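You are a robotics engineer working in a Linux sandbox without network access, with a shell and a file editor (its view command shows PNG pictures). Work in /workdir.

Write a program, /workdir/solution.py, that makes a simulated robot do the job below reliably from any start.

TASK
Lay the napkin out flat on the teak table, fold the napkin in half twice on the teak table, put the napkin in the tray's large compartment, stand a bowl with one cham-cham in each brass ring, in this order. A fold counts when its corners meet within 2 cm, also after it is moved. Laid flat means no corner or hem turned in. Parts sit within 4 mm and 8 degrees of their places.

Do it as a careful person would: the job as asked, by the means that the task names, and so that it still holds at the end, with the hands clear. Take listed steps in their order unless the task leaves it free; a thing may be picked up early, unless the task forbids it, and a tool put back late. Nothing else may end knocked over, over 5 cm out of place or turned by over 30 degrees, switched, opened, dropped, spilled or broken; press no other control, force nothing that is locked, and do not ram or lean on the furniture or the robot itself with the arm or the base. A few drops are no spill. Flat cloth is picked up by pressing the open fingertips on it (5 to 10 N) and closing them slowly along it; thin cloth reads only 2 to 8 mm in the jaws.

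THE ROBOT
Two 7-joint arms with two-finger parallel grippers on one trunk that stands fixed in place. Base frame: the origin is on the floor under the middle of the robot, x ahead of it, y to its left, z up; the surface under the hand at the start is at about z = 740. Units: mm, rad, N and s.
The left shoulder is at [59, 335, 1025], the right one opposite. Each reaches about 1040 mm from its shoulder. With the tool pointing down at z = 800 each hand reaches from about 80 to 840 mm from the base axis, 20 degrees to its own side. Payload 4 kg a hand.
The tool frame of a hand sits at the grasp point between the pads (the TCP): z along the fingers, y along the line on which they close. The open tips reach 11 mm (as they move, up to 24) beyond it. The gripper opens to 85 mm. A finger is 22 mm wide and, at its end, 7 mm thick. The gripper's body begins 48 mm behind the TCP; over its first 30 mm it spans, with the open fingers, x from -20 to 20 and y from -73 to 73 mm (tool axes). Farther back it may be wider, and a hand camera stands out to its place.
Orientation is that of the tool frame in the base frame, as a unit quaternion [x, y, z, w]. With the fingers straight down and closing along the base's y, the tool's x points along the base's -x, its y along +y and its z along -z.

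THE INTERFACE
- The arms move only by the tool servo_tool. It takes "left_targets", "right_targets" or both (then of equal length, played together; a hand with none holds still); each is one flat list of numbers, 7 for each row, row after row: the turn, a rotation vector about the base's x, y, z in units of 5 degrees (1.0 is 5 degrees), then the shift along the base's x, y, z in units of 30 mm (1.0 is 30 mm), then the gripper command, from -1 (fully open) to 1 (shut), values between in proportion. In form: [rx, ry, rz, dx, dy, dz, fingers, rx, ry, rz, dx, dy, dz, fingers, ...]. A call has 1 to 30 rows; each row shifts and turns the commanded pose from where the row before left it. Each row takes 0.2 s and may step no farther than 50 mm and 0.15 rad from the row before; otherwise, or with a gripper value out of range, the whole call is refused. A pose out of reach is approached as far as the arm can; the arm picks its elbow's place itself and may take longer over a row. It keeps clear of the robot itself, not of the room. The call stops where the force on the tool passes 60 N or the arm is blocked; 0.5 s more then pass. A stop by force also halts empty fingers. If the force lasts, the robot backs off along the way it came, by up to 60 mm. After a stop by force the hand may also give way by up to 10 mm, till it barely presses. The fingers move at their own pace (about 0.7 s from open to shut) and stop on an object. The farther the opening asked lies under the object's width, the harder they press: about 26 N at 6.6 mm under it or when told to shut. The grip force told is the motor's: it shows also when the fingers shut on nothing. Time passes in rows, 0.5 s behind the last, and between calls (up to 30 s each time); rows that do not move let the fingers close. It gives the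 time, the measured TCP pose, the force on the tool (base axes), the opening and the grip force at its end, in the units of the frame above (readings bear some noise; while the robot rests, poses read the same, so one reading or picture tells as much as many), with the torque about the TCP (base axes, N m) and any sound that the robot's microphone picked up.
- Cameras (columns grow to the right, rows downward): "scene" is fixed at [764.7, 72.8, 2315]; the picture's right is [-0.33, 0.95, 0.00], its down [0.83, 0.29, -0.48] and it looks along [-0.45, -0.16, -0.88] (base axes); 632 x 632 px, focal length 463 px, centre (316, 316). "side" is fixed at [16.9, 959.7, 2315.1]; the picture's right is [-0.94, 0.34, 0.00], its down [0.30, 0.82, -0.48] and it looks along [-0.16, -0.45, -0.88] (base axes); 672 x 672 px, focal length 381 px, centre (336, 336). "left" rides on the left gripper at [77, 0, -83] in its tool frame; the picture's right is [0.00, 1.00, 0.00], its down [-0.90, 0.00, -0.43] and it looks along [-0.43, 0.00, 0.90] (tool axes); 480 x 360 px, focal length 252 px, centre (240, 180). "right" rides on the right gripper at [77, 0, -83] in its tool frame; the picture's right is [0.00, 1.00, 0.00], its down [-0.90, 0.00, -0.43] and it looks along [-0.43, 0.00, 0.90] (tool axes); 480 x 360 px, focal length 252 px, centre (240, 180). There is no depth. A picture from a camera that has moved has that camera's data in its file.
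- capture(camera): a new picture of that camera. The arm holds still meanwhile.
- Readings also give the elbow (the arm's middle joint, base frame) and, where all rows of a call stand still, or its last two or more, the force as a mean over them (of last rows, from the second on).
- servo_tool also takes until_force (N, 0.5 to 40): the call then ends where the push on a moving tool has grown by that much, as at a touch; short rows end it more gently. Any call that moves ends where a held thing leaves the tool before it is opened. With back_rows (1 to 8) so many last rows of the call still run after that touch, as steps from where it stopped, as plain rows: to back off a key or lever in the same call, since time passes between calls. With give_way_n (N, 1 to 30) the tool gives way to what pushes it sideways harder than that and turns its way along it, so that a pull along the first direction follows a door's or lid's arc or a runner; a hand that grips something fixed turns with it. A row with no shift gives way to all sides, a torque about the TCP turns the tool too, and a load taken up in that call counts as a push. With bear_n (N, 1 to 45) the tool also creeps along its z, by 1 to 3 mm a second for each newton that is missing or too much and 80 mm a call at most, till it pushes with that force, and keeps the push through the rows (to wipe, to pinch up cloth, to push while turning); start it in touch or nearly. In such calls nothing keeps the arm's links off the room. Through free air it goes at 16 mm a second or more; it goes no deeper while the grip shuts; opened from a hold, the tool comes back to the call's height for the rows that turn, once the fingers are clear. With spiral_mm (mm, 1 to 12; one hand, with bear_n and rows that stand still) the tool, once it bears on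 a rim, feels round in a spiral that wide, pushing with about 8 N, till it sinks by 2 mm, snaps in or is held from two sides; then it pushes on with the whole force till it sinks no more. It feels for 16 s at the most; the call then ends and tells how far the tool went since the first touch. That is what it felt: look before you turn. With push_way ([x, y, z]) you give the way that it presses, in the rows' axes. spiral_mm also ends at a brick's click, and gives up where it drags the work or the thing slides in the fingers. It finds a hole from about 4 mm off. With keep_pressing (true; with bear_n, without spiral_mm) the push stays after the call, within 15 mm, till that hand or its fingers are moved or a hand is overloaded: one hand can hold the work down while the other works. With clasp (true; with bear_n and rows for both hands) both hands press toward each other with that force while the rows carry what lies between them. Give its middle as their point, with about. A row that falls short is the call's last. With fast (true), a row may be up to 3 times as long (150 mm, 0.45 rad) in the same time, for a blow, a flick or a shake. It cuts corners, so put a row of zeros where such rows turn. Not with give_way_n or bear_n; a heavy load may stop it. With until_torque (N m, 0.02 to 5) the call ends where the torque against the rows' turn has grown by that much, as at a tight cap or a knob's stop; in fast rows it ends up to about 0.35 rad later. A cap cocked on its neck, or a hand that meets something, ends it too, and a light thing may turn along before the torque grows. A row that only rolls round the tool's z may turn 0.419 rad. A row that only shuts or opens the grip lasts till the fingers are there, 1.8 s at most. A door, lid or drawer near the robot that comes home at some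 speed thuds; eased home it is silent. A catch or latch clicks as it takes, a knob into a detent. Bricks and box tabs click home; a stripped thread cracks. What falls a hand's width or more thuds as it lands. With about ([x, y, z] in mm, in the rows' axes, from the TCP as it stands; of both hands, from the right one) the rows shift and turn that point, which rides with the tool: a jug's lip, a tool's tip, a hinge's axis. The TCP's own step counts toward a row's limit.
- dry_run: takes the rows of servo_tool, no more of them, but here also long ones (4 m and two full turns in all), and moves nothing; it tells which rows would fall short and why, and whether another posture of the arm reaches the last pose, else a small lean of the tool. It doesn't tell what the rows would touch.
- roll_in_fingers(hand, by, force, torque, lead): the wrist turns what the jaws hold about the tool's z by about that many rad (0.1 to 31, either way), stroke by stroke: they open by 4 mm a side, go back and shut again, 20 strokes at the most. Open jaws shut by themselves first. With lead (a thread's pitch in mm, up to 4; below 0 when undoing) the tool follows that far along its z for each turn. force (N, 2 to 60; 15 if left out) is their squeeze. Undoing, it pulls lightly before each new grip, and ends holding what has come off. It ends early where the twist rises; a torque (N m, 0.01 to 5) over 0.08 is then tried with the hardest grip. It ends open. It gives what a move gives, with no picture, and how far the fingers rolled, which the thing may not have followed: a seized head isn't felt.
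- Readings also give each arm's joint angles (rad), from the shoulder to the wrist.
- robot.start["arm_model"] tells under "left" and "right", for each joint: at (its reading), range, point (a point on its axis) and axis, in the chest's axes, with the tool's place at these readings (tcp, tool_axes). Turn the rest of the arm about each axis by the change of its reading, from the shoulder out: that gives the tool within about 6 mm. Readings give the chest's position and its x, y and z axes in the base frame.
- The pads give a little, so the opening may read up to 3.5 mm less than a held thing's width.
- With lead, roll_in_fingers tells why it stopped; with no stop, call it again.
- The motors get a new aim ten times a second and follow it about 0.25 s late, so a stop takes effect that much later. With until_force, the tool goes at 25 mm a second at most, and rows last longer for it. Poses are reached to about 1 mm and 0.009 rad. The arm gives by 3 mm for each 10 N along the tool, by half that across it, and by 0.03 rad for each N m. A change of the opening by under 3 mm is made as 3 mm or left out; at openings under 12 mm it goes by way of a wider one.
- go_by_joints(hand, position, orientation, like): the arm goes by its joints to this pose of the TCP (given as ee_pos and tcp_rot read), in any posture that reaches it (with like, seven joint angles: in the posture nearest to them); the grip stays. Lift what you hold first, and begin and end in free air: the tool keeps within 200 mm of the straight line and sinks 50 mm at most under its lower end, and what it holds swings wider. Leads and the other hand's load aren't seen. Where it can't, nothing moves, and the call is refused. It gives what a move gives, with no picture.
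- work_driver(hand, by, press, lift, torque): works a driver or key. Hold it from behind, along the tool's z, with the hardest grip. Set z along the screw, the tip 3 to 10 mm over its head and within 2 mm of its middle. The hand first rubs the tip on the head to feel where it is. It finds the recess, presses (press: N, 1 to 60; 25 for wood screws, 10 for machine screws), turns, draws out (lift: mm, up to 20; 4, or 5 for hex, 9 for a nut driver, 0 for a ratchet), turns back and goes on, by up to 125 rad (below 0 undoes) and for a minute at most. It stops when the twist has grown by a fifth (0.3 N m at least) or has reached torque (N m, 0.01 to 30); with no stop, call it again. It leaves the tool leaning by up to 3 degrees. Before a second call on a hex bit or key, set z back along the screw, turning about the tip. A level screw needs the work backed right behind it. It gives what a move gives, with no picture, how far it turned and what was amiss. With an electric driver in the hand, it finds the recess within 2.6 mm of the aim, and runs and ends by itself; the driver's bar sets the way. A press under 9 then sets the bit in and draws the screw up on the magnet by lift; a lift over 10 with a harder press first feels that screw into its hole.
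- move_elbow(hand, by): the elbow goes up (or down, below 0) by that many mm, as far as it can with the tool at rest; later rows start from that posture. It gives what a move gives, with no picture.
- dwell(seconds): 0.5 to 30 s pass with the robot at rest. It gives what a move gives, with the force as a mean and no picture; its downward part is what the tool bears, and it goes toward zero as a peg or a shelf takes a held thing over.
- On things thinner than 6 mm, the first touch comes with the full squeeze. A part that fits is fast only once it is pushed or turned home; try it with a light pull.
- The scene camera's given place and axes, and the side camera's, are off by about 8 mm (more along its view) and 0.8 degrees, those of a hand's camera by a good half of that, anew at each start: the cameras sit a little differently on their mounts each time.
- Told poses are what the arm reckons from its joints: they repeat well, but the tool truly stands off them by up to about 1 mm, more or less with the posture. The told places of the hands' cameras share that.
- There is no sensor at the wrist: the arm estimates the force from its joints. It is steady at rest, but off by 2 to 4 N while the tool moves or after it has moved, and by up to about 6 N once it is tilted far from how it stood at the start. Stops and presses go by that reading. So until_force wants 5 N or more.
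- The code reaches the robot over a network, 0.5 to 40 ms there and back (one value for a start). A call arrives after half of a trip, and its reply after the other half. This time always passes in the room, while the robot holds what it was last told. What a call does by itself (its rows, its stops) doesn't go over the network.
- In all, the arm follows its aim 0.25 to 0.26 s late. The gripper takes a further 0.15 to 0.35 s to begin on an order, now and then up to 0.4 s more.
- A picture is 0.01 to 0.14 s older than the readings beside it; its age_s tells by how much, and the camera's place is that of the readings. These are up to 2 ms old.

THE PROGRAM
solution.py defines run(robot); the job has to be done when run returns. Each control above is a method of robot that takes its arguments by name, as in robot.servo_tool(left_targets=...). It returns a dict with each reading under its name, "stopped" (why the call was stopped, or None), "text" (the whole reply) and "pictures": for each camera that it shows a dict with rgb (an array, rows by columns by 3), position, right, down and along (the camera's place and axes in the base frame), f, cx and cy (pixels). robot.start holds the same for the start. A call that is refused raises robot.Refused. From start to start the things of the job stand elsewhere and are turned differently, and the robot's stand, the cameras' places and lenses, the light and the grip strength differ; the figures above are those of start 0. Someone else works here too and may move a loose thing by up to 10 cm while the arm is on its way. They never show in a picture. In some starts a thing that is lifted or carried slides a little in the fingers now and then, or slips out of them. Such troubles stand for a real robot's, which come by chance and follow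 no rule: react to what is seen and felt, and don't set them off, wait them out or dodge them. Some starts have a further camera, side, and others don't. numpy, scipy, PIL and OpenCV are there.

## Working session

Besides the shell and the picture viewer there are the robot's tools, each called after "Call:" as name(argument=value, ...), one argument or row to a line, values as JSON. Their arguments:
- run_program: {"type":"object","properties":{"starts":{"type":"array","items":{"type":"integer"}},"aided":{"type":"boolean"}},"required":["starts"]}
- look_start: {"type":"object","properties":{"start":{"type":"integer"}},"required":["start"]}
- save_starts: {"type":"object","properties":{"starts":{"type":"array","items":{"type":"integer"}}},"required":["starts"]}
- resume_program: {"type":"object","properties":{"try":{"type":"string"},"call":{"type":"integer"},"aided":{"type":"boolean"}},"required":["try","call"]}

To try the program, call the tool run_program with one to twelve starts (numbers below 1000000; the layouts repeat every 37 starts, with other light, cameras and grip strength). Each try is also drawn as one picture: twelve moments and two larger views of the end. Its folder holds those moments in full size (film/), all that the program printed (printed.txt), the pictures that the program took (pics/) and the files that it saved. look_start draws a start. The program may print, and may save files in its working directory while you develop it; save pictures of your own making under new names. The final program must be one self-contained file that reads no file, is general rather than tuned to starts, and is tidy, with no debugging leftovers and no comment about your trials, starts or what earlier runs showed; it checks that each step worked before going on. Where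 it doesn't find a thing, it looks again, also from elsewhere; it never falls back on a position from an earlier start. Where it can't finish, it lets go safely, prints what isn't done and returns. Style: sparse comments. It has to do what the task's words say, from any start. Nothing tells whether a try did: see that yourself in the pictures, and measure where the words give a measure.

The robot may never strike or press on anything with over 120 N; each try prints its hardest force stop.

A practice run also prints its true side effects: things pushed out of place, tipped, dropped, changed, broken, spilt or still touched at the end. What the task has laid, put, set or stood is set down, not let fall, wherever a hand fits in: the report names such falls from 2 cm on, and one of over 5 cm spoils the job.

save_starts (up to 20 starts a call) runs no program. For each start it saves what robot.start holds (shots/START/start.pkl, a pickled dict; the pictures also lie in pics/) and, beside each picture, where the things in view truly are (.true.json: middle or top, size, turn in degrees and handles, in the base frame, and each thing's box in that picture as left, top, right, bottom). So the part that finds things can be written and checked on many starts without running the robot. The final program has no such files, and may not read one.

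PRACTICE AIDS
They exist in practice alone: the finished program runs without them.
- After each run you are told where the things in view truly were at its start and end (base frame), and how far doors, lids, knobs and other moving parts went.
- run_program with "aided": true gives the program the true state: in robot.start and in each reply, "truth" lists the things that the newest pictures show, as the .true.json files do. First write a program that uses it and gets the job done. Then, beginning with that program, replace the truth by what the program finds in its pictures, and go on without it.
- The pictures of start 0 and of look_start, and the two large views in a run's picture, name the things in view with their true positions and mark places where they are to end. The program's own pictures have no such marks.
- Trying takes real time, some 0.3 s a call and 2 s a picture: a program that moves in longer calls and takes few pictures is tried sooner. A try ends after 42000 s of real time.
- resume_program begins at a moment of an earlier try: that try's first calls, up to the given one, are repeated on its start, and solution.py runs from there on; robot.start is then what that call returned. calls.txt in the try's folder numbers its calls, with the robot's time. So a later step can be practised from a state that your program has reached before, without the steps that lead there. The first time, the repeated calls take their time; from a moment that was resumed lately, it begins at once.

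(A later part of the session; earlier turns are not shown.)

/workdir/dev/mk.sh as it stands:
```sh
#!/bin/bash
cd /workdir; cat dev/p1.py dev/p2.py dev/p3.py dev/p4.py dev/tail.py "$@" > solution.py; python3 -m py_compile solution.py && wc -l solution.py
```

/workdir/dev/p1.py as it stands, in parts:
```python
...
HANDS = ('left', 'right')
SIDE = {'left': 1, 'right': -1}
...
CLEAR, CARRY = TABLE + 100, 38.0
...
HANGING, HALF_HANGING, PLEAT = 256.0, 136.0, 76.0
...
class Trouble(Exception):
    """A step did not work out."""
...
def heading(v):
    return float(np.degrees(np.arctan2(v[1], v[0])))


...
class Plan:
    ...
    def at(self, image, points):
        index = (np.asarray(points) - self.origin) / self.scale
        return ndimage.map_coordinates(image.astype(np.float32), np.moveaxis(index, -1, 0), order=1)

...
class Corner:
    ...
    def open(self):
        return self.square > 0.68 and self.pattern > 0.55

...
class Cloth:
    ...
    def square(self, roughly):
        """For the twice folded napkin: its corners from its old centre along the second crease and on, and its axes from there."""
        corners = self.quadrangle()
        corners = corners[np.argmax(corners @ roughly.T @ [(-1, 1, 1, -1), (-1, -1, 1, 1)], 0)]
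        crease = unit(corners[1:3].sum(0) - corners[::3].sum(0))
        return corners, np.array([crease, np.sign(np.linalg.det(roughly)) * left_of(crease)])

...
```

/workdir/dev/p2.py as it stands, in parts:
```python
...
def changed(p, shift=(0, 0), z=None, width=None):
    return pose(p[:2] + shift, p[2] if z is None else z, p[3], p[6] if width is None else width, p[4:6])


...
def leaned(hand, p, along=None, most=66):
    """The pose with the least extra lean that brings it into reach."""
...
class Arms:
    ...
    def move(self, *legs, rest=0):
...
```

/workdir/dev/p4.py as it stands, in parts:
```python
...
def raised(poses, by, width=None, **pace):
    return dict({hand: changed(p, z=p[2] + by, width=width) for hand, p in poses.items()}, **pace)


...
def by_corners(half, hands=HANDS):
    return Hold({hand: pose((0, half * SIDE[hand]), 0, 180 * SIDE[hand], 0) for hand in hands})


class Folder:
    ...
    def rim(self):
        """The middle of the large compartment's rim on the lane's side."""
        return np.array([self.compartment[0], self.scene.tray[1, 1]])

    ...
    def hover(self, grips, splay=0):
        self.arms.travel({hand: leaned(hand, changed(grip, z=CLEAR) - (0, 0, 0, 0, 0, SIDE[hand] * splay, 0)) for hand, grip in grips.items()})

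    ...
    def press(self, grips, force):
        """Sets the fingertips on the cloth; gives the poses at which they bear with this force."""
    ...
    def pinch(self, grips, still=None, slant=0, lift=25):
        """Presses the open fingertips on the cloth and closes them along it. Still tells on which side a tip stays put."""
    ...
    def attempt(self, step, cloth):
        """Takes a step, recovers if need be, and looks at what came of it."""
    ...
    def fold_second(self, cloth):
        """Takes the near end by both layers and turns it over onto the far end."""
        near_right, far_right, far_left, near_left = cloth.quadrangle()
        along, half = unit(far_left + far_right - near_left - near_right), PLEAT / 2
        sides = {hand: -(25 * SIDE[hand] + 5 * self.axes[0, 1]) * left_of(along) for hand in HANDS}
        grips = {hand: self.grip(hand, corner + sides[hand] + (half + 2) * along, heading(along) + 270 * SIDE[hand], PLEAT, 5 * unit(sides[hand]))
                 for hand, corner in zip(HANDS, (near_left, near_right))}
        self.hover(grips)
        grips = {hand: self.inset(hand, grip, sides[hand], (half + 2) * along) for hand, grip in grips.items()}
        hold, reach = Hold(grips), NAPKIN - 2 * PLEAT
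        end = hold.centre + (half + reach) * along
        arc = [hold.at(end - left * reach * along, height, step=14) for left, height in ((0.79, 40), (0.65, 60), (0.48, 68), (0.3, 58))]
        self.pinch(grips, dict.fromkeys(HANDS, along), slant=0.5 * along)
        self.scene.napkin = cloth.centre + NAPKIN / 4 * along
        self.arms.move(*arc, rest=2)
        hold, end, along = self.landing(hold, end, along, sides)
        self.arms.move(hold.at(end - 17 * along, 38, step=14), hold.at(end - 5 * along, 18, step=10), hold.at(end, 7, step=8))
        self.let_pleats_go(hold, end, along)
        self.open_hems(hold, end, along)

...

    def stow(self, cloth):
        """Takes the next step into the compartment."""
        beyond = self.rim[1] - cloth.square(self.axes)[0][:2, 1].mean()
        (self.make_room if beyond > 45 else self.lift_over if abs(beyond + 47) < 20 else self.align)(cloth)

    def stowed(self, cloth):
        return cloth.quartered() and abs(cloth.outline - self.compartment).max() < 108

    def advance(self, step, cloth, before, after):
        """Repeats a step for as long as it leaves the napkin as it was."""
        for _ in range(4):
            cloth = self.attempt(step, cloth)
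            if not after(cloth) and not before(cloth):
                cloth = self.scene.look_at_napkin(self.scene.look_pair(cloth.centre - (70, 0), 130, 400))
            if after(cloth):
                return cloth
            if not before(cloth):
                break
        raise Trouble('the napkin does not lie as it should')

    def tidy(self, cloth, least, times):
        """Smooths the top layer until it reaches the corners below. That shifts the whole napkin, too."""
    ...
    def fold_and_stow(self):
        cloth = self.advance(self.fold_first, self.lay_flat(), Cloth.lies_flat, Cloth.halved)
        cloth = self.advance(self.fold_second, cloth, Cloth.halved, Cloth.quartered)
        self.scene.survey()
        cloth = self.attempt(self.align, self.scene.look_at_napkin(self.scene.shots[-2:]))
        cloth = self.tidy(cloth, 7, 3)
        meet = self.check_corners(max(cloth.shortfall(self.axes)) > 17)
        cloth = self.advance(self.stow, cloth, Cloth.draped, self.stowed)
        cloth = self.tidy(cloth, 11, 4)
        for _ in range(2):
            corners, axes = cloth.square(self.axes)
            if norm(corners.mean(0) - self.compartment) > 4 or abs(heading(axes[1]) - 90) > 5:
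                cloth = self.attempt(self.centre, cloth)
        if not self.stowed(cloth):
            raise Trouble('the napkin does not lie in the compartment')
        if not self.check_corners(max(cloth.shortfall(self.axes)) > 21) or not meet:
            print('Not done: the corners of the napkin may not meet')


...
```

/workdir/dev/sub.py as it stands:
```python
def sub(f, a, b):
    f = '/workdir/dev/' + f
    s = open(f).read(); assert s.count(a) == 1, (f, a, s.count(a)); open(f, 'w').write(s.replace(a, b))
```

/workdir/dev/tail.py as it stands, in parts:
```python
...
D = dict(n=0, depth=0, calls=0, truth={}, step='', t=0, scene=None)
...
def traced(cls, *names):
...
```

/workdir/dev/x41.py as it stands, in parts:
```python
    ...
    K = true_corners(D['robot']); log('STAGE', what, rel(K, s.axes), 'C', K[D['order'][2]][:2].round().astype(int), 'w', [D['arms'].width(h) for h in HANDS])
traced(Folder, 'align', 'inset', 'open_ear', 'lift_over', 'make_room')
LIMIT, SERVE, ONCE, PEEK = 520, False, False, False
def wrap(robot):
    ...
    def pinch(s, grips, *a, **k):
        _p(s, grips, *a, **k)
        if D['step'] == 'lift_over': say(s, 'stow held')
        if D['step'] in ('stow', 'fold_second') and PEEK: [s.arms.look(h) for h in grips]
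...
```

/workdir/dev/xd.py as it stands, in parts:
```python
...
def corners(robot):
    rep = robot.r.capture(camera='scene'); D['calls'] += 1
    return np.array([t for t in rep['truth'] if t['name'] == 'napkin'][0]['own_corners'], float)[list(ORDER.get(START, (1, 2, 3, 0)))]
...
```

```bash
cd /workdir; for r in 109 111 114 115; do for d in runs/${r}_*; do a=$(grep -h 'STAGE aim' $d/log.txt | head -1 | sed 's/.* w //'); u=$(grep -h 'RESULT strip' $d/log.txt | head -1 | sed 's/ *RESULT strip//; s/len.*//; s/  */ /g'); b=$(grep -h 'RESULT second' $d/log.txt | head -1 | sed 's/ *RESULT second//; s/short.*//; s/  */ /g'); echo "${d##*/} $a |$u|$b"; done; done
```

```text
109_start888 [3.5, 3.5] | u -1 B-A [4 9 1] C-D [6 8 2] | max 18 A [ 9 -15] B [12 -9] D [-5 -9] z [4 3 2 1] 
109_start889 [2.8, 2.8] | u 0 B-A [ -4 314 0] C-D [ -9 302 -1] | max 30 A [ 1 -15] B [ 5 -1] D [-20 -4] z [18 12 2 0] 
109_start890 [3.1, 2.8] | u 1 B-A [7 5 1] C-D [2 4 2] | max 21 A [13 -5] B [16 6] D [-1 -4] z [8 3 1 1] 
109_start892 [2.7, 2.7] | u -1 B-A [3 7 1] C-D [ 4 10 1] | max 27 A [ 10 -25] B [ 6 -12] D [ -3 -10] z [2 4 1 1] 
109_start894 [3.2, 3.2] | u -1 B-A [3 4 0] C-D [6 6 2] | max 20 A [ 13 -10] B [13 -5] D [-6 -9] z [9 1 2 1] 
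109_start898 [3.1, 3.7] | u 1 B-A [ 5 10 1] C-D [0 8 0] | max 34 A [ 6 -32] B [ 7 -11] D [ 2 -7] z [ 7 19 1 1] 
109_start899 [4.0, 3.2] | u -1 B-A [1 7 1] C-D [4 9 1] | max 20 A [ 12 -16] B [11 -3] D [ -4 -11] z [4 4 2 1] 
109_start901  | u -1 B-A [ 6 11 0] C-D [ 4 13 0] |
109_start902 [2.8, 2.8] | u -1 B-A [0 6 1] C-D [8 7 2] | max 23 A [ 11 -11] B [12 -2] D [-7 -8] z [14 2 2 1] 
109_start903 [5.0, 3.6] | u -1 B-A [7 6 0] C-D [5 8 0] | max 19 A [ 6 -14] B [ 7 -12] D [-4 -9] z [11 9 1 1] 
109_start909  | u 1 B-A [10 13 7] C-D [12 16 -2] |
109_start912 [4.1, 2.7] | u -1 B-A [3 6 3] C-D [0 4 0] | max 41 A [ 11 -35] B [ 15 -38] D [ 2 -10] z [18 6 1 1] 
111_start926 [2.8, 2.4] | u 0 B-A [ 4 -314 0] C-D [ 4 -308 -1] | max 19 A [ -8 -16] B [-9 -7] D [ -2 -12] z [ 9 14 1 1] 
111_start928 [6.4, 3.6] | u -1 B-A [-3 2 1] C-D [3 3 2] | max 33 A [-15 21] B [-12 22] D [-1 -7] z [13 13 4 2] 
111_start930 [4.0, 3.2] | u 1 B-A [ 4 14 1] C-D [7 9 0] | max 59 A [-7 -3] B [-34 -47] D [ -6 -10] z [5 8 1 1] 
111_start932 [3.3, 3.3] | u -1 B-A [0 6 1] C-D [8 7 0] | max 11 A [-5 -7] B [-10 2] D [-8 -7] z [7 2 1 1] 
111_start934 [3.6, 3.2] | u 1 B-A [1 6 1] C-D [7 4 1] | max 32 A [-15 21] B [-14 27] D [-6 -4] z [10 1 1 1] 
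111_start937 [3.3, 2.6] | u 1 B-A [5 5 1] C-D [ 2 7 -1] | max 36 A [-18 22] B [-17 26] D [-2 -7] z [4 4 3 3] 
111_start938 [2.9, 4.0] | u -1 B-A [ 5 10 0] C-D [ 3 13 0] | max 35 A [-16 2] B [-1 25] D [-7 -9] z [24 4 2 1] 
111_start941  ||
111_start942  ||
111_start943  ||
111_start948 [3.1, 3.7] | u -1 B-A [2 6 0] C-D [5 9 1] | max 16 A [-11 5] B [-10 7] D [-5 -8] z [4 3 2 1] 
111_start952 [3.2, 2.8] | u -1 B-A [-1 3 1] C-D [7 7 0] | max 15 A [-9 5] B [-8 7] D [-5 -8] z [2 1 2 1] 
114_start963 [2.8, 3.1] | u 1 B-A [1 2 0] C-D [7 5 0] | max 41 A [-3 10] B [-4 34] D [-10 -6] z [17 1 1 1] 
114_start964 [3.3, 2.6] | u 1 B-A [3 9 1] C-D [15 17 0] | max 28 A [-4 -6] B [ 4 -2] D [-16 -15] z [15 17 2 3] 
114_start968 [2.9, 3.1] | u 1 B-A [-7 13 15] C-D [-4 8 1] | max 12 A [ 3 -3] B [-4 1] D [ 4 -8] z [9 2 1 1] 
114_start969 [3.5, 3.2] | u -1 B-A [ 5 11 0] C-D [6 8 1] | max 11 A [ 2 -5] B [-1 2] D [-5 -9] z [2 2 1 1] 
114_start972 [2.7, 3.1] | u -1 B-A [1 7 1] C-D [5 6 1] | max 24 A [-5 15] B [-9 16] D [-5 -5] z [12 12 1 1] 
114_start975 [2.8, 2.8] | u -1 B-A [22 14 0] C-D [ 5 14 0] | max 29 A [-26 9] B [-12 13] D [ -4 -11] z [3 5 2 1] 
114_start977 [2.9, 3.5] | u -1 B-A [7 9 1] C-D [ 4 10 0] | max 14 A [ -2 -13] B [-2 -1] D [ -4 -11] z [5 8 1 1] 
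114_start982 [4.1, 3.2] | u -1 B-A [-1 1 1] C-D [14 5 0] | max 31 A [-5 15] B [-5 25] D [-12 -4] z [3 5 2 1] 
114_start983 [2.8, 3.9] | u -1 B-A [-2 4 1] C-D [16 8 -3] | max 36 A [-5 18] B [-1 20] D [-18 -11] z [19 1 1 1] 
114_start984 [3.3, 3.3] | u 1 B-A [13 20 0] C-D [-21 30 -17] | max 42 A [ 16 -20] B [ 19 -12] D [ 27 -32] z [13 19 1 9] 
114_start985 [9.2, 3.2] | u -1 B-A [-1 5 3] C-D [0 0 1] | max 28 A [ 10 -10] B [-9 9] D [-2 -1] z [12 5 2 1] 
114_start992 [4.0, 3.2] | u -1 B-A [-3 8 1] C-D [ 6 12 1] | max 18 A [-3 -5] B [1 4] D [ -5 -11] z [18 5 2 1] 
115_start1001 [2.7, 3.0] | u 1 B-A [4 9 1] C-D [ 0 12 2] | max 48 A [ 10 -13] B [-13 -45] D [ 0 -11] z [ 3 11 3 1] 
115_start1002 [3.1, 3.5] | u -1 B-A [-1 5 4] C-D [ 6 -1 0] | max 12 A [-1 -5] B [-4 7] D [-3 1] z [16 17 9 9] 
115_start1005 [2.6, 2.3] | u -1 B-A [-2 5 9] C-D [17 19 0] | max 41 A [ 5 -35] B [ 3 -5] D [-16 -20] z [21 4 1 0] 
115_start1009 [3.1, 2.8] | u -1 B-A [7 5 1] C-D [4 7 1] | max 14 A [ -6 -12] B [ 2 -4] D [-6 -4] z [5 6 2 1] 
115_start1010 [3.6, 2.7] | u 1 B-A [5 8 2] C-D [ 2 5 -1] | max 19 A [ 7 -13] B [ 8 -6] D [-1 -6] z [13 11 1 1] 
115_start1012 [4.3, 2.0] | u -1 B-A [23 14 0] C-D [ 6 15 0] | max 151 A [ -99 -114] B [-6 1] D [ -4 -12] z [4 2 1 1] 
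115_start1019 [2.8, 2.8] | u -1 B-A [0 1 1] C-D [6 6 2] | max 21 A [ 1 -14] B [-1 -1] D [-11 -3] z [14 3 2 1] 
115_start1020 [3.2, 8.8] | u -1 B-A [ 2 -10 1] C-D [ 1 -11 -1] | max 46 A [ -3 -35] B [-5 9] D [-4 11] z [5 9 2 1] 
115_start1022 [3.3, 2.6] | u -1 B-A [4 6 0] C-D [ 1 10 1] | max 12 A [ 4 -11] B [ 3 -1] D [-2 -9] z [3 2 2 1] 
115_start1023 [3.6, 10.4] | u 1 B-A [2 1 2] C-D [ 6 -3 1] | max 10 A [-1 -3] B [0 2] D [-6 2] z [9 3 2 2] 
115_start1031 [4.4, 3.6] | u -1 B-A [-2 6 1] C-D [7 7 1] | max 10 A [-1 -9] B [ 0 -1] D [-7 -7] z [4 4 1 1] 
115_start999 [4.7, 9.6] | u -1 B-A [-5 7 14] C-D [6 9 1] | max 38 A [ 8 -37] B [ 3 -3] D [ -5 -10] z [7 4 1 1] 
```

```bash
cd /workdir/dev; cp p4.py p4_122.py; cp p1.py p1_122.py; cp p4_115.py p4.py; cp p1_115.py p1.py
python3 - <<'E'
from sub import sub
s = open('p4.py').read()
a, b = s.index('    def stow(self, cloth):'), s.index('    def stowed(self, cloth):')
new = '''    def stow(self, cloth):
        """Gathers all layers at the second crease while the other hand pins the free edges, and draws the napkin over the rim."""
        corners, (crease, across) = cloth.square(self.axes)
        inset = (GATHER / 2 - 11) * across
        grip = self.grip('right', corners[:2].mean(0) + inset, heading(across) - 270, GATHER, (3 + 2 * min(self.misses, 2)) * across)
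        pin = self.grip('left', corners[2:].mean(0) + 22 * crease - 15 * across, heading(across) + 180, 70, -16 * across)
        self.hover({'right': grip, 'left': pin})
        grip = self.inset('right', grip, inset)
        pinned = self.press({'left': pin}, 8)
        self.pinch({'right': grip}, {'right': across})
        with contextlib.suppress(Trouble):
            self.arms.move(raised(pinned, 30))
        self.arms.move(raised(pinned, 60), {'left': leaned('left', changed(pin, 120 * across, CLEAR))})
        self.scene.napkin, self.axes = self.compartment, np.diag([np.sign(crease[0]), 1])
        hold, end = by_corners(0, ['right']), self.compartment - (0, 101 - GATHER)
        self.arms.move(hold.at((end[0], self.rim[1]), 42, step=12), hold.at(end + (0, 30), 36, step=16), hold.at(end, 12, step=10))
        self.arms.move(dict(hold.at(end - (0, GATHER / 2 - 7), 12, GATHER - 14), rows=4), {}, {}, hold.at(end - (0, GATHER / 2 - 7), 70, GATHER - 14))

'''
open('p4.py', 'w').write(s[:a] + new + s[b:])
sub('p4.py', "        cloth = self.tidy(cloth, 7, 3)\n", "        cloth = self.tidy(self.attempt(self.smooth, cloth), 8, 2)\n")
E
grep -n 'PLEAT' p1.py p2.py p3.py; sed -n 1,45p p1.py
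```

```text
p1.py:31:HANGING, HALF_HANGING, PLEAT = 256.0, 136.0, 76.0
"""Lay out and fold the napkin, put it in the tray, and serve two bowls of cham-cham."""
import contextlib
import itertools

import cv2
import numpy as np
from scipy import ndimage
from scipy.optimize import minimize
from scipy.spatial.transform import Rotation

TABLE, TABLE_SIZE = 740.0, np.array([580.0, 955.0])
NAPKIN, FIRST_STRIPE = 310.0, 31.0
TRAY_FLOOR, TRAY_RIM, TRAY_SIZE = TABLE + 4, TABLE + 18, (310.0, 210.0)
RING_TOP, RING_INNER, RING_OUTER = TABLE + 8, 36.0, 41.0
BOWL_RADIUS, BOWL_HEIGHT = 37.5, 28.0
PLATE_RADIUS, PLATE_RIM, PLATE_FLOOR = 70.0, TABLE + 16, TABLE + 5
SWEET_LENGTH, SWEET_WIDTH, SWEET_HEIGHT = 46.0, 24.0, 20.0

HANDS = ('left', 'right')
SIDE = {'left': 1, 'right': -1}
OTHER = {'left': 'right', 'right': 'left'}
SHOULDER = {hand: np.array([59.0, 335.0 * side, 1025.0]) for hand, side in SIDE.items()}
CAMERA_AT = np.array([77.0, 0.0, -83.0])
CAMERA_AXES = np.array([[0, 1, 0], [-0.9027, 0, -0.4302], [-0.4302, 0, 0.9027]])
UPPER_ARM, FOREARM, WRIST = 420.8, 314.4, 309.5
DOWN = Rotation.from_quat([0, 1, 0, 0])
OPEN = 85.0
CLEAR, CARRY = TABLE + 100, 38.0
CLOTH, LANE = TABLE + 1.4, 355.0
FINGER, PINCH, PRESS = 22.0, 46.0, 7.5
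HANGING, HALF_HANGING, PLEAT = 256.0, 136.0, 76.0
TRIES = 4


class Trouble(Exception):
    """A step did not work out."""


def norm(v):
    return float(np.linalg.norm(v))


def unit(v):
    return np.asarray(v, float) / (norm(v) + 1e-9)
```

```bash
cd /workdir; for s in 115_start1012 115_start1005 111_start926 115_start1022; do echo $s; awk '/> fold_second/{f=1} f&&/> pinch/{g=1} g{print; n++} n>11{exit}' runs/$s/log.txt | grep -o 'w[0-9.]*/[0-9.]*' | tr '\n' ' '; echo; done; grep -h 'RESULT strip' runs/11[145]_*/log.txt | sed 's/ *RESULT strip//; s/  */ /g; s/skew.*//'
```

```text
115_start1012
w76.6/0.0 w76.6/0.0 w76.6/1.3 w76.6/1.3 w4.3/6.7 w2.0/36.2 w4.3/6.7 w2.0/36.5 w4.3/6.9 w2.0/36.6 w4.3/6.7 w2.0/37.2 w4.3/6.4 w2.0/36.1 w4.3/6.2 w2.0/37.2 w4.3/6.3 w2.0/36.6 
115_start1005
w76.6/0.1 w75.9/0.0 w76.6/1.3 w76.6/1.4 w2.6/36.2 w5.0/8.2 w2.6/35.7 w5.0/7.5 w2.6/36.0 w5.0/7.6 w2.6/35.8 w5.0/6.8 w2.6/35.8 w2.6/35.6 w2.6/35.7 w2.3/35.8 w2.6/35.6 w2.3/35.6 
111_start926
w76.0/0.1 w76.5/0.1 w76.8/0.7 w76.8/1.4 w2.8/26.6 w6.0/20.8 w2.8/26.8 w6.0/21.0 w2.8/26.9 w6.0/20.3 w2.8/26.6 w5.6/19.5 w2.8/26.5 w2.8/26.7 w2.8/26.6 w2.4/26.7 w2.8/27.6 w2.4/26.6 
115_start1022
w76.6/0.1 w76.6/0.2 w76.6/0.3 w76.6/0.6 w3.3/24.9 w7.3/3.9 w3.3/24.7 w7.3/4.4 w3.3/24.6 w7.3/3.8 w3.3/24.6 w6.9/3.4 w3.3/24.5 w2.6/33.3 w3.3/24.1 w2.6/32.9 w3.3/24.7 w2.6/32.5 
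 u 0 B-A [ 4 -314 0] C-D [ 4 -308 -1] len 312 312 rect [315 321] 
 u 1 B-A [2 7 2] C-D [ 4 10 0] len 314 311 rect [158 323] 
 u -1 B-A [-3 2 1] C-D [3 3 2] len 315 314 rect [158 322] 
 u 1 B-A [ 4 14 1] C-D [7 9 0] len 308 313 rect [160 320] 
 u -1 B-A [0 6 1] C-D [8 7 0] len 315 314 rect [159 326] 
 u 1 B-A [1 6 1] C-D [7 4 1] len 311 313 rect [158 321] 
 u 1 B-A [5 5 1] C-D [ 2 7 -1] len 314 312 rect [160 324] 
 u -1 B-A [ 5 10 0] C-D [ 3 13 0] len 315 312 rect [159 328] 
 u -1 B-A [2 6 0] C-D [5 9 1] len 317 314 rect [160 324] 
 u -1 B-A [-1 3 1] C-D [7 7 0] len 316 312 rect [159 322] 
 u 1 B-A [1 2 0] C-D [7 5 0] len 315 312 rect [163 322] 
 u 1 B-A [3 9 1] C-D [15 17 0] len 310 302 rect [162 324] 
 u 1 B-A [-7 13 15] C-D [-4 8 1] len 310 315 rect [157 324] 
 u -1 B-A [ 5 11 0] C-D [6 8 1] len 312 315 rect [160 325] 
 u -1 B-A [1 7 1] C-D [5 6 1] len 314 315 rect [159 322] 
 u -1 B-A [ -3 -17 0] C-D [ 36 -13 0] len 316 312 rect [170 330] 
 u -1 B-A [22 14 0] C-D [ 5 14 0] len 315 315 rect [164 327] 
 u -1 B-A [9 6 2] C-D [-7 -5 9] len 306 317 rect [158 321] 
 u -1 B-A [7 9 1] C-D [ 4 10 0] len 314 313 rect [159 326] 
 u -1 B-A [-1 1 1] C-D [14 5 0] len 316 313 rect [161 321] 
 u -1 B-A [ 2 14 9] C-D [-2 1 0] len 304 317 rect [164 323] 
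 u -1 B-A [-2 4 1] C-D [16 8 -3] len 309 306 rect [160 322] 
 u 1 B-A [13 20 0] C-D [-21 30 -17] len 314 305 rect [168 332] 
 u -1 B-A [-1 5 3] C-D [0 0 1] len 310 315 rect [162 320] 
 u -1 B-A [-3 8 1] C-D [ 6 12 1] len 314 310 rect [162 323] 
 u 1 B-A [4 9 1] C-D [ 0 12 2] len 316 313 rect [162 324] 
 u -1 B-A [-1 5 4] C-D [ 6 -1 0] len 305 311 rect [159 326] 
 u -1 B-A [-2 5 9] C-D [17 19 0] len 312 298 rect [162 323] 
 u -1 B-A [7 5 1] C-D [4 7 1] len 316 314 rect [152 326] 
 u 1 B-A [5 8 2] C-D [ 2 5 -1] len 310 313 rect [172 324] 
 u -1 B-A [23 14 0] C-D [ 6 15 0] len 316 315 rect [167 326] 
 u -1 B-A [0 1 1] C-D [6 6 2] len 317 312 rect [162 321] 
 u -1 B-A [ 2 -10 1] C-D [ 1 -11 -1] len 314 315 rect [162 328] 
 u -1 B-A [4 6 0] C-D [ 1 10 1] len 314 310 rect [157 321] 
 u 1 B-A [2 1 2] C-D [ 6 -3 1] len 308 312 rect [164 318] 
 u -1 B-A [-2 6 1] C-D [7 7 1] len 315 314 rect [160 321] 
 u -1 B-A [-5 7 14] C-D [6 9 1] len 314 312 rect [163 322] 
```

```bash
cd /workdir/dev; python3 - <<'E'
from sub import sub
sub('p1.py', "HANGING, HALF_HANGING, PLEAT = 256.0, 136.0, 76.0", "HANGING, HALF_HANGING, PLEAT, GATHER = 256.0, 136.0, 76.0, 62.0")
sub('p4.py', "sides = {hand: -(25 * SIDE[hand] + 5 * self.axes[0, 1])", "sides = {hand: -((25 + 12 * bool(self.misses)) * SIDE[hand] + 5 * self.axes[0, 1])")
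sub('p4.py', """slant=0.5 * along)
""", """slant=0.5 * along)
        if min(map(self.arms.width, HANDS)) < 2.15 and not self.misses:
            self.arms.move(hold.at(hold.centre + half * along, 4, step=8))
            raise Trouble('the fingers hold one layer only')
""")
sub('x41.py', "if D['step'] == 'lift_over': say", "if D['step'] == 'stow': say")
sub('x41.py', "traced(Folder, 'align', 'inset', 'open_ear', 'lift_over', 'make_room')", "traced(Folder, 'align', 'inset', 'open_ear', 'make_room')")
E
echo "GATHER = (62.0, 68.0)[START % 2]" > x54.py; ./mk.sh dev/x41.py dev/x54.py; cd ..
```

```text
1754 solution.py
```

Call:
run_program(
  starts=[1036,1039,1041,1044,1047,1049,1052,1056,1058,1060,1063,1069],
  aided=true,
)

```text
start 1036: the program ran to its end; ended at 456 s after 240 calls; force stops 0; side effects: none; picture: runs/123_start1036/film.png
truly, at the start (base frame, mm): napkin middle [503.0, -54.0, 763.0], its own corners [[580.0, -128.0, 741.0], [569.0, -22.0, 741.0], [517.0, 51.0, 741.0], [397.0, -136.0, 741.0]], 28% lying open; teak table top [633.0, -42.0, 740.0], turned 90.0 degrees; tray's large compartment top [584.0, -350.0, 744.0], turned 90.0 degrees; steel katori bowl middle [538.0, 360.0, 754.0], turned -87.0 degrees; coconut cham-cham middle [681.0, 274.0, 755.0], turned 168.0 degrees; steel katori bowl middle [400.0, 163.0, 754.0], turned -167.0 degrees; coconut cham-cham middle [670.0, 220.0, 755.0], turned 168.0 degrees; teal tray middle [533.0, -350.0, 749.0], turned -90.0 degrees; sweets plate middle [675.0, 247.0, 748.0], turned 78.0 degrees; large brass crown middle [555.0, 555.0, 747.0], turned -90.0 degrees
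truly, at the end (base frame, mm): napkin middle [583.0, -349.0, 747.0], its own corners [[513.0, -268.0, 748.0], [517.0, -271.0, 752.0], [509.0, -288.0, 754.0], [514.0, -268.0, 745.0]], 26% lying open; teak table top [633.0, -42.0, 740.0], turned 90.0 degrees; tray's large compartment top [584.0, -350.0, 744.0], turned 90.0 degrees; steel katori bowl middle [538.0, 360.0, 754.0], turned -87.0 degrees; coconut cham-cham middle [681.0, 274.0, 755.0], turned 168.0 degrees; steel katori bowl middle [400.0, 163.0, 754.0], turned -167.0 degrees; coconut cham-cham middle [670.0, 220.0, 755.0], turned 168.0 degrees; burner body middle [555.0, 675.0, 754.0], turned -90.0 degrees; large brass crown middle [555.0, 555.0, 747.0], turned -90.0 degrees

start 1039: the program ran to its end; ended at 306 s after 170 calls; force stops 0; side effects: none; picture: runs/123_start1039/film.png
truly, at the start (base frame, mm): napkin middle [395.0, 90.0, 767.0], its own corners [[482.0, 33.0, 741.0], [439.0, 132.0, 742.0], [392.0, 205.0, 741.0], [290.0, 13.0, 741.0]], 26% lying open; teak table top [483.0, 8.0, 740.0], turned 90.0 degrees; tray's large compartment top [434.0, -300.0, 744.0], turned 90.0 degrees; steel katori bowl middle [268.0, 448.0, 754.0], turned 66.0 degrees; coconut cham-cham middle [455.0, 315.0, 755.0], turned -176.0 degrees; steel katori bowl middle [279.0, 324.0, 754.0], turned 40.0 degrees; coconut cham-cham middle [460.0, 260.0, 755.0], turned -176.0 degrees; sweets plate middle [457.0, 288.0, 748.0], turned 94.0 degrees; teal tray middle [383.0, -300.0, 749.0], turned -90.0 degrees; chrome bezel middle [515.0, 572.0, 743.0], turned -90.0 degrees; stove knob middle [605.0, 575.0, 751.0], turned -55.0 degrees; large brass crown middle [405.0, 605.0, 747.0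], turned -90.0 degrees
truly, at the end (base frame, mm): napkin middle [439.0, -296.0, 746.0], its own corners [[511.0, -216.0, 745.0], [504.0, -218.0, 745.0], [512.0, -231.0, 747.0], [509.0, -219.0, 747.0]], 27% lying open; teak table top [483.0, 8.0, 740.0], turned 90.0 degrees; tray's large compartment top [434.0, -300.0, 744.0], turned 90.0 degrees; steel katori bowl middle [268.0, 448.0, 754.0], turned 66.0 degrees; coconut cham-cham middle [455.0, 315.0, 755.0], turned -176.0 degrees; steel katori bowl middle [279.0, 324.0, 754.0], turned 40.0 degrees; coconut cham-cham middle [460.0, 260.0, 755.0], turned -176.0 degrees; large brass crown middle [405.0, 605.0, 747.0], turned -90.0 degrees; burner body middle [405.0, 725.0, 754.0], turned -90.0 degrees; chrome bezel middle [515.0, 572.0, 743.0], turned -90.0 degrees; blue spill dish middle [552.0, 700.0, 747.0], turned -90.0 degrees; stove knob middle [605.0, 575.0, 751.0], turned -55.0 degrees; table stove middle [485.0, 910.0, 775.0], turned -90.0 degrees; teal tray middle [383.0, -300.0, 749.0], turned -90.0 degrees

start 1041: the program ran to its end; ended at 538 s after 276 calls; force stops 0; side effects: none; picture: runs/123_start1041/film.png
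truly, at the start (base frame, mm): napkin middle [584.0, -41.0, 767.0], its own corners [[670.0, -97.0, 741.0], [621.0, 8.0, 740.0], [587.0, 56.0, 741.0], [490.0, -125.0, 741.0]], 25% lying open; tray's large compartment top [584.0, -350.0, 744.0], turned 90.0 degrees; steel katori bowl middle [400.0, 357.0, 754.0], turned -154.0 degrees; coconut cham-cham middle [680.0, 244.0, 755.0], turned -168.0 degrees; steel katori bowl middle [526.0, 177.0, 754.0], turned -108.0 degrees; coconut cham-cham middle [692.0, 191.0, 755.0], turned -168.0 degrees; teal tray middle [533.0, -350.0, 749.0], turned -90.0 degrees; sweets plate middle [686.0, 218.0, 748.0], turned 102.0 degrees
truly, at the end (base frame, mm): napkin middle [589.0, -350.0, 747.0], its own corners [[668.0, -283.0, 745.0], [666.0, -286.0, 746.0], [662.0, -281.0, 755.0], [664.0, -269.0, 745.0]], 26% lying open; teak table top [633.0, -42.0, 740.0], turned 90.0 degrees; tray's large compartment top [584.0, -350.0, 744.0], turned 90.0 degrees; steel katori bowl middle [400.0, 357.0, 754.0], turned -154.0 degrees; coconut cham-cham middle [680.0, 244.0, 755.0], turned -168.0 degrees; steel katori bowl middle [526.0, 177.0, 754.0], turned -108.0 degrees; coconut cham-cham middle [692.0, 191.0, 755.0], turned -168.0 degrees; burner body middle [555.0, 675.0, 754.0], turned -90.0 degrees; large brass crown middle [555.0, 555.0, 747.0], turned -90.0 degrees

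start 1044: the program ran to its end; ended at 356 s after 188 calls; force stops 0; side effects: none; picture: runs/123_start1044/film.png
truly, at the start (base frame, mm): napkin middle [493.0, -19.0, 763.0], its own corners [[574.0, -83.0, 741.0], [544.0, 11.0, 741.0], [493.0, 68.0, 741.0], [402.0, -107.0, 741.0]], 25% lying open; teak table top [583.0, -92.0, 740.0], turned 90.0 degrees; tray's large compartment top [534.0, -400.0, 744.0], turned 90.0 degrees; steel katori bowl middle [356.0, 299.0, 754.0], turned -138.0 degrees; coconut cham-cham middle [521.0, 174.0, 755.0], turned 168.0 degrees; steel katori bowl middle [492.0, 327.0, 754.0], turned 74.0 degrees; coconut cham-cham middle [510.0, 120.0, 755.0], turned 168.0 degrees; sweets plate middle [516.0, 147.0, 748.0], turned 78.0 degrees; teal tray middle [483.0, -400.0, 749.0], turned -90.0 degrees
truly, at the end (base frame, mm): napkin middle [533.0, -398.0, 747.0], its own corners [[467.0, -327.0, 754.0], [463.0, -321.0, 745.0], [462.0, -317.0, 745.0], [465.0, -325.0, 752.0]], 26% lying open; teak table top [583.0, -92.0, 740.0], turned 90.0 degrees; tray's large compartment top [534.0, -400.0, 744.0], turned 90.0 degrees; steel katori bowl middle [356.0, 299.0, 754.0], turned -138.0 degrees; coconut cham-cham middle [521.0, 174.0, 755.0], turned 168.0 degrees; steel katori bowl middle [492.0, 327.0, 754.0], turned 74.0 degrees; coconut cham-cham middle [510.0, 120.0, 755.0], turned 168.0 degrees; burner body middle [505.0, 625.0, 754.0], turned -90.0 degrees; large brass crown middle [505.0, 505.0, 747.0], turned -90.0 degrees; teal tray middle [483.0, -400.0, 749.0], turned -90.0 degrees; table stove middle [585.0, 810.0, 775.0], turned -90.0 degrees

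start 1047: the program ran to its end; ended at 282 s after 151 calls; force stops 0; side effects: none; picture: runs/123_start1047/film.png
truly, at the start (base frame, mm): napkin middle [628.0, -113.0, 765.0], its own corners [[734.0, -132.0, 741.0], [714.0, -39.0, 741.0], [588.0, -21.0, 742.0], [547.0, -219.0, 741.0]], 29% lying open; teak table top [683.0, -92.0, 740.0], turned 90.0 degrees; tray's large compartment top [634.0, -400.0, 744.0], turned 90.0 degrees; steel katori bowl middle [517.0, 344.0, 754.0], turned -40.0 degrees; coconut cham-cham middle [727.0, 206.0, 755.0], turned -154.0 degrees; steel katori bowl middle [482.0, 144.0, 754.0], turned -150.0 degrees; coconut cham-cham middle [751.0, 156.0, 755.0], turned -154.0 degrees; teal tray middle [583.0, -400.0, 749.0], turned -90.0 degrees; sweets plate middle [739.0, 181.0, 748.0], turned 116.0 degrees; large brass crown middle [605.0, 505.0, 747.0], turned -90.0 degrees; chrome bezel middle [715.0, 472.0, 743.0], turned -90.0 degrees
truly, at the end (base frame, mm): napkin middle [635.0, -401.0, 749.0], its own corners [[716.0, -335.0, 745.0], [703.0, -324.0, 746.0], [711.0, -327.0, 745.0], [713.0, -355.0, 746.0]], 24% lying open; teak table top [683.0, -92.0, 740.0], turned 90.0 degrees; tray's large compartment top [634.0, -400.0, 744.0], turned 90.0 degrees; steel katori bowl middle [517.0, 344.0, 754.0], turned -40.0 degrees; coconut cham-cham middle [727.0, 206.0, 755.0], turned -154.0 degrees; steel katori bowl middle [482.0, 144.0, 754.0], turned -150.0 degrees; coconut cham-cham middle [751.0, 156.0, 755.0], turned -154.0 degrees; burner body middle [605.0, 625.0, 754.0], turned -90.0 degrees; large brass crown middle [605.0, 505.0, 747.0], turned -90.0 degrees

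start 1049: the program ran to its end; ended at 394 s after 194 calls; force stops 0; side effects: none; picture: runs/123_start1049/film.png
truly, at the start (base frame, mm): napkin middle [624.0, 314.0, 763.0], its own corners [[704.0, 241.0, 741.0], [688.0, 343.0, 740.0], [637.0, 405.0, 741.0], [510.0, 240.0, 741.0]], 30% lying open; teak table top [683.0, 308.0, 740.0], turned 90.0 degrees; tray's large compartment top [634.0, 0.0, 744.0], turned 90.0 degrees; steel katori bowl middle [487.0, 676.0, 754.0], turned 100.0 degrees; coconut cham-cham middle [716.0, 561.0, 755.0], turned -155.0 degrees; steel katori bowl middle [477.0, 558.0, 754.0], turned 179.0 degrees; coconut cham-cham middle [739.0, 511.0, 755.0], turned -155.0 degrees; teal tray middle [583.0, 0.0, 749.0], turned -90.0 degrees; sweets plate middle [727.0, 536.0, 748.0], turned 115.0 degrees
truly, at the end (base frame, mm): napkin middle [639.0, -1.0, 747.0], its own corners [[715.0, 75.0, 749.0], [711.0, 77.0, 748.0], [712.0, 63.0, 749.0], [715.0, 69.0, 749.0]], 26% lying open; teak table top [683.0, 308.0, 740.0], turned 90.0 degrees; tray's large compartment top [634.0, 0.0, 744.0], turned 90.0 degrees; steel katori bowl middle [487.0, 676.0, 754.0], turned 100.0 degrees; coconut cham-cham middle [716.0, 561.0, 755.0], turned -155.0 degrees; steel katori bowl middle [477.0, 558.0, 754.0], turned 179.0 degrees; coconut cham-cham middle [739.0, 511.0, 755.0], turned -155.0 degrees

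start 1052: the program ran to its end; ended at 547 s after 280 calls; force stops 0; side effects: none; picture: runs/123_start1052/film.png
truly, at the start (base frame, mm): napkin middle [612.0, -26.0, 766.0], its own corners [[711.0, -35.0, 741.0], [630.0, 43.0, 741.0], [583.0, 66.0, 741.0], [544.0, -122.0, 741.0]], 22% lying open; teak table top [683.0, 8.0, 740.0], turned 90.0 degrees; tray's large compartment top [634.0, -300.0, 744.0], turned 90.0 degrees; steel katori bowl middle [502.0, 351.0, 754.0], turned -169.0 degrees; coconut cham-cham middle [660.0, 222.0, 755.0], turned 180.0 degrees; steel katori bowl middle [510.0, 217.0, 754.0], turned 167.0 degrees; coconut cham-cham middle [660.0, 167.0, 755.0], turned 180.0 degrees; teal tray middle [583.0, -300.0, 749.0], turned -90.0 degrees; sweets plate middle [660.0, 195.0, 748.0], turned 90.0 degrees
truly, at the end (base frame, mm): napkin middle [587.0, -70.0, 750.0], its own corners [[663.0, 17.0, 741.0], [692.0, -14.0, 759.0], [585.0, 33.0, 756.0], [481.0, -59.0, 743.0]], 35% lying open; teak table top [683.0, 8.0, 740.0], turned 90.0 degrees; tray's large compartment top [634.0, -300.0, 744.0], turned 90.0 degrees; steel katori bowl middle [502.0, 351.0, 754.0], turned -169.0 degrees; coconut cham-cham middle [661.0, 260.0, 755.0], turned 180.0 degrees; steel katori bowl middle [510.0, 217.0, 754.0], turned 167.0 degrees; coconut cham-cham middle [661.0, 205.0, 755.0], turned 180.0 degrees; large brass crown middle [605.0, 605.0, 747.0], turned -90.0 degrees; burner body middle [605.0, 725.0, 754.0], turned -90.0 degrees
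Trying again: a hand fell short
Trying again: a hand fell short
Trying again: the corners of the napkin do not meet
Trying again: enough
Trying again: enough
Trying again: enough
Not done: the napkin is not folded twice and in the tray

start 1056: the program ran to its end; ended at 493 s after 265 calls; force stops 0; side effects: none; picture: runs/123_start1056/film.png
truly, at the start (base frame, mm): napkin middle [434.0, -92.0, 766.0], its own corners [[528.0, -145.0, 741.0], [476.0, -56.0, 741.0], [436.0, 20.0, 741.0], [331.0, -172.0, 741.0]], 27% lying open; teak table top [483.0, -92.0, 740.0], turned 90.0 degrees; tray's large compartment top [434.0, -400.0, 744.0], turned 90.0 degrees; steel katori bowl middle [350.0, 220.0, 754.0], turned -6.0 degrees; coconut cham-cham middle [542.0, 121.0, 755.0], turned 163.0 degrees; steel katori bowl middle [331.0, 114.0, 754.0], turned -77.0 degrees; coconut cham-cham middle [525.0, 69.0, 755.0], turned 163.0 degrees; sweets plate middle [534.0, 95.0, 748.0], turned 73.0 degrees; teal tray middle [383.0, -400.0, 749.0], turned -90.0 degrees
truly, at the end (base frame, mm): napkin middle [434.0, -408.0, 747.0], its own corners [[364.0, -327.0, 750.0], [364.0, -324.0, 745.0], [355.0, -342.0, 745.0], [364.0, -342.0, 745.0]], 25% lying open; teak table top [483.0, -92.0, 740.0], turned 90.0 degrees; tray's large compartment top [434.0, -401.0, 744.0], turned 90.0 degrees; steel katori bowl middle [350.0, 220.0, 754.0], turned -6.0 degrees; coconut cham-cham middle [537.0, 152.0, 755.0], turned 166.0 degrees; steel katori bowl middle [331.0, 114.0, 754.0], turned -77.0 degrees; coconut cham-cham middle [524.0, 98.0, 755.0], turned 166.0 degrees; burner body middle [405.0, 625.0, 754.0], turned -90.0 degrees; large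 brass crown middle [405.0, 505.0, 747.0], turned -90.0 degrees; teal tray middle [383.0, -402.0, 749.0], turned -90.0 degrees; table stove middle [485.0, 810.0, 775.0], turned -90.0 degrees; blue spill dish middle [552.0, 600.0, 747.0], turned -90.0 degrees; chrome bezel middle [515.0, 472.0, 743.0], turned -90.0 degrees; stove knob middle [605.0, 475.0, 751.0], turned -55.0 degrees

start 1058: the program ran to its end; ended at 524 s after 281 calls; force stops 0; side effects: none; picture: runs/123_start1058/film.png
truly, at the start (base frame, mm): napkin middle [686.0, -104.0, 767.0], its own corners [[774.0, -157.0, 741.0], [722.0, -62.0, 740.0], [677.0, -6.0, 741.0], [586.0, -186.0, 748.0]], 24% lying open; teak table top [733.0, -142.0, 740.0], turned 90.0 degrees; tray's large compartment top [684.0, -450.0, 744.0], turned 90.0 degrees; steel katori bowl middle [515.0, 267.0, 754.0], turned -65.0 degrees; coconut cham-cham middle [675.0, 169.0, 755.0], turned -162.0 degrees; steel katori bowl middle [504.0, 80.0, 754.0], turned 83.0 degrees; coconut cham-cham middle [692.0, 117.0, 755.0], turned -162.0 degrees; teal tray middle [633.0, -450.0, 749.0], turned -90.0 degrees; sweets plate middle [684.0, 143.0, 748.0], turned 108.0 degrees
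truly, at the end (base frame, mm): napkin middle [681.0, -452.0, 748.0], its own corners [[604.0, -374.0, 745.0], [604.0, -395.0, 745.0], [620.0, -374.0, 745.0], [608.0, -371.0, 745.0]], 25% lying open; teak table top [733.0, -142.0, 740.0], turned 90.0 degrees; tray's large compartment top [684.0, -450.0, 744.0], turned 90.0 degrees; steel katori bowl middle [515.0, 267.0, 754.0], turned -65.0 degrees; coconut cham-cham middle [675.0, 169.0, 755.0], turned -162.0 degrees; steel katori bowl middle [504.0, 80.0, 754.0], turned 83.0 degrees; coconut cham-cham middle [692.0, 117.0, 755.0], turned -162.0 degrees
Trying again: a hand fell short

start 1060: the program ran to its end; ended at 310 s after 167 calls; force stops 0; side effects: none; picture: runs/123_start1060/film.png
truly, at the start (base frame, mm): napkin middle [441.0, 28.0, 766.0], its own corners [[538.0, -2.0, 741.0], [544.0, 89.0, 741.0], [428.0, 117.0, 743.0], [348.0, -55.0, 741.0]], 24% lying open; teak table top [533.0, 58.0, 740.0], turned 90.0 degrees; tray's large compartment top [484.0, -250.0, 744.0], turned 90.0 degrees; steel katori bowl middle [320.0, 456.0, 754.0], turned -166.0 degrees; coconut cham-cham middle [458.0, 383.0, 755.0], turned -169.0 degrees; steel katori bowl middle [306.0, 279.0, 754.0], turned 11.0 degrees; coconut cham-cham middle [468.0, 329.0, 755.0], turned -169.0 degrees; sweets plate middle [463.0, 356.0, 748.0], turned 101.0 degrees; chrome bezel middle [565.0, 622.0, 743.0], turned -90.0 degrees; large brass crown middle [455.0, 655.0, 747.0], turned -90.0 degrees; stove knob middle [655.0, 625.0, 751.0], turned -55.0 degrees; teal tray middle [433.0, -250.0, 749.0], turned -90.0 degrees
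truly, at the end (base frame, mm): napkin middle [481.0, -249.0, 748.0], its own corners [[417.0, -175.0, 749.0], [417.0, -169.0, 745.0], [413.0, -167.0, 745.0], [416.0, -177.0, 749.0]], 25% lying open; teak table top [533.0, 58.0, 740.0], turned 90.0 degrees; tray's large compartment top [484.0, -250.0, 744.0], turned 90.0 degrees; steel katori bowl middle [320.0, 456.0, 754.0], turned -166.0 degrees; coconut cham-cham middle [458.0, 383.0, 755.0], turned -169.0 degrees; steel katori bowl middle [306.0, 279.0, 754.0], turned 11.0 degrees; coconut cham-cham middle [468.0, 329.0, 755.0], turned -169.0 degrees; large brass crown middle [455.0, 655.0, 747.0], turned -90.0 degrees; burner body middle [455.0, 775.0, 754.0], turned -90.0 degrees; chrome bezel middle [565.0, 622.0, 743.0], turned -90.0 degrees; sweets plate middle [463.0, 356.0, 748.0], turned 101.0 degrees; blue spill dish middle [602.0, 750.0, 747.0], turned -90.0 degrees

start 1063: the program ran to its end; ended at 270 s after 143 calls; force stops 0; side effects: none; picture: runs/123_start1063/film.png
truly, at the start (base frame, mm): napkin middle [466.0, -237.0, 766.0], its own corners [[572.0, -249.0, 741.0], [508.0, -166.0, 741.0], [426.0, -141.0, 742.0], [405.0, -351.0, 741.0]], 29% lying open; teak table top [533.0, -242.0, 740.0], turned 90.0 degrees; tray's large compartment top [484.0, -550.0, 744.0], turned 90.0 degrees; steel katori bowl middle [390.0, 132.0, 754.0], turned -50.0 degrees; coconut cham-cham middle [573.0, 38.0, 755.0], turned 169.0 degrees; steel katori bowl middle [392.0, -1.0, 754.0], turned -174.0 degrees; coconut cham-cham middle [562.0, -16.0, 755.0], turned 169.0 degrees; teal tray middle [433.0, -550.0, 749.0], turned -90.0 degrees; sweets plate middle [567.0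, 11.0, 748.0], turned 79.0 degrees
truly, at the end (base frame, mm): napkin middle [487.0, -547.0, 748.0], its own corners [[564.0, -476.0, 746.0], [556.0, -476.0, 745.0], [564.0, -474.0, 748.0], [554.0, -469.0, 746.0]], 24% lying open; teak table top [533.0, -242.0, 740.0], turned 90.0 degrees; tray's large compartment top [484.0, -550.0, 744.0], turned 90.0 degrees; steel katori bowl middle [390.0, 132.0, 754.0], turned -50.0 degrees; coconut cham-cham middle [573.0, 38.0, 755.0], turned 169.0 degrees; steel katori bowl middle [392.0, -1.0, 754.0], turned -174.0 degrees; coconut cham-cham middle [562.0, -16.0, 755.0], turned 169.0 degrees; teal tray middle [433.0, -550.0, 749.0], turned -90.0 degrees; table stove middle [535.0, 660.0, 775.0], turned -90.0 degrees; burner body middle [455.0, 475.0, 754.0], turned -90.0 degrees; large brass crown middle [455.0, 355.0, 747.0], turned -90.0 degrees

start 1069: the program ran to its end; ended at 378 s after 201 calls; force stops 0; side effects: none; picture: runs/123_start1069/film.png
truly, at the start (base frame, mm): napkin middle [395.0, 12.0, 764.0], its own corners [[493.0, -27.0, 741.0], [421.0, 62.0, 741.0], [397.0, 109.0, 741.0], [317.0, -88.0, 741.0]], 24% lying open; teak table top [483.0, 58.0, 740.0], turned 90.0 degrees; tray's large compartment top [434.0, -250.0, 744.0], turned 90.0 degrees; steel katori bowl middle [278.0, 474.0, 754.0], turned -15.0 degrees; coconut cham-cham middle [433.0, 336.0, 755.0], turned 144.0 degrees; steel katori bowl middle [250.0, 309.0, 754.0], turned -177.0 degrees; coconut cham-cham middle [401.0, 291.0, 755.0], turned 144.0 degrees; sweets plate middle [417.0, 314.0, 748.0], turned 54.0 degrees; teal tray middle [383.0, -250.0, 749.0], turned -90.0 degrees; chrome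 bezel middle [515.0, 622.0, 743.0], turned -90.0 degrees; stove knob middle [605.0, 625.0, 751.0], turned -55.0 degrees; large brass crown middle [405.0, 655.0, 747.0], turned -90.0 degrees
truly, at the end (base frame, mm): napkin middle [433.0, -248.0, 747.0], its own corners [[359.0, -179.0, 749.0], [365.0, -171.0, 745.0], [364.0, -174.0, 745.0], [364.0, -170.0, 747.0]], 26% lying open; teak table top [483.0, 58.0, 740.0], turned 90.0 degrees; tray's large compartment top [434.0, -250.0, 744.0], turned 90.0 degrees; steel katori bowl middle [278.0, 474.0, 754.0], turned -15.0 degrees; coconut cham-cham middle [433.0, 336.0, 755.0], turned 144.0 degrees; steel katori bowl middle [250.0, 309.0, 754.0], turned -177.0 degrees; coconut cham-cham middle [401.0, 291.0, 755.0], turned 144.0 degrees; large brass crown middle [405.0, 655.0, 747.0], turned -90.0 degrees; burner body middle [405.0, 775.0, 754.0], turned -90.0 degrees; chrome bezel middle [515.0, 622.0, 743.0], turned -90.0 degrees; blue spill dish middle [552.0, 750.0, 747.0], turned -90.0 degrees; stove knob middle [605.0, 625.0, 751.0], turned -55.0 degrees; sweets plate middle [417.0, 314.0, 748.0], turned 54.0 degrees
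```

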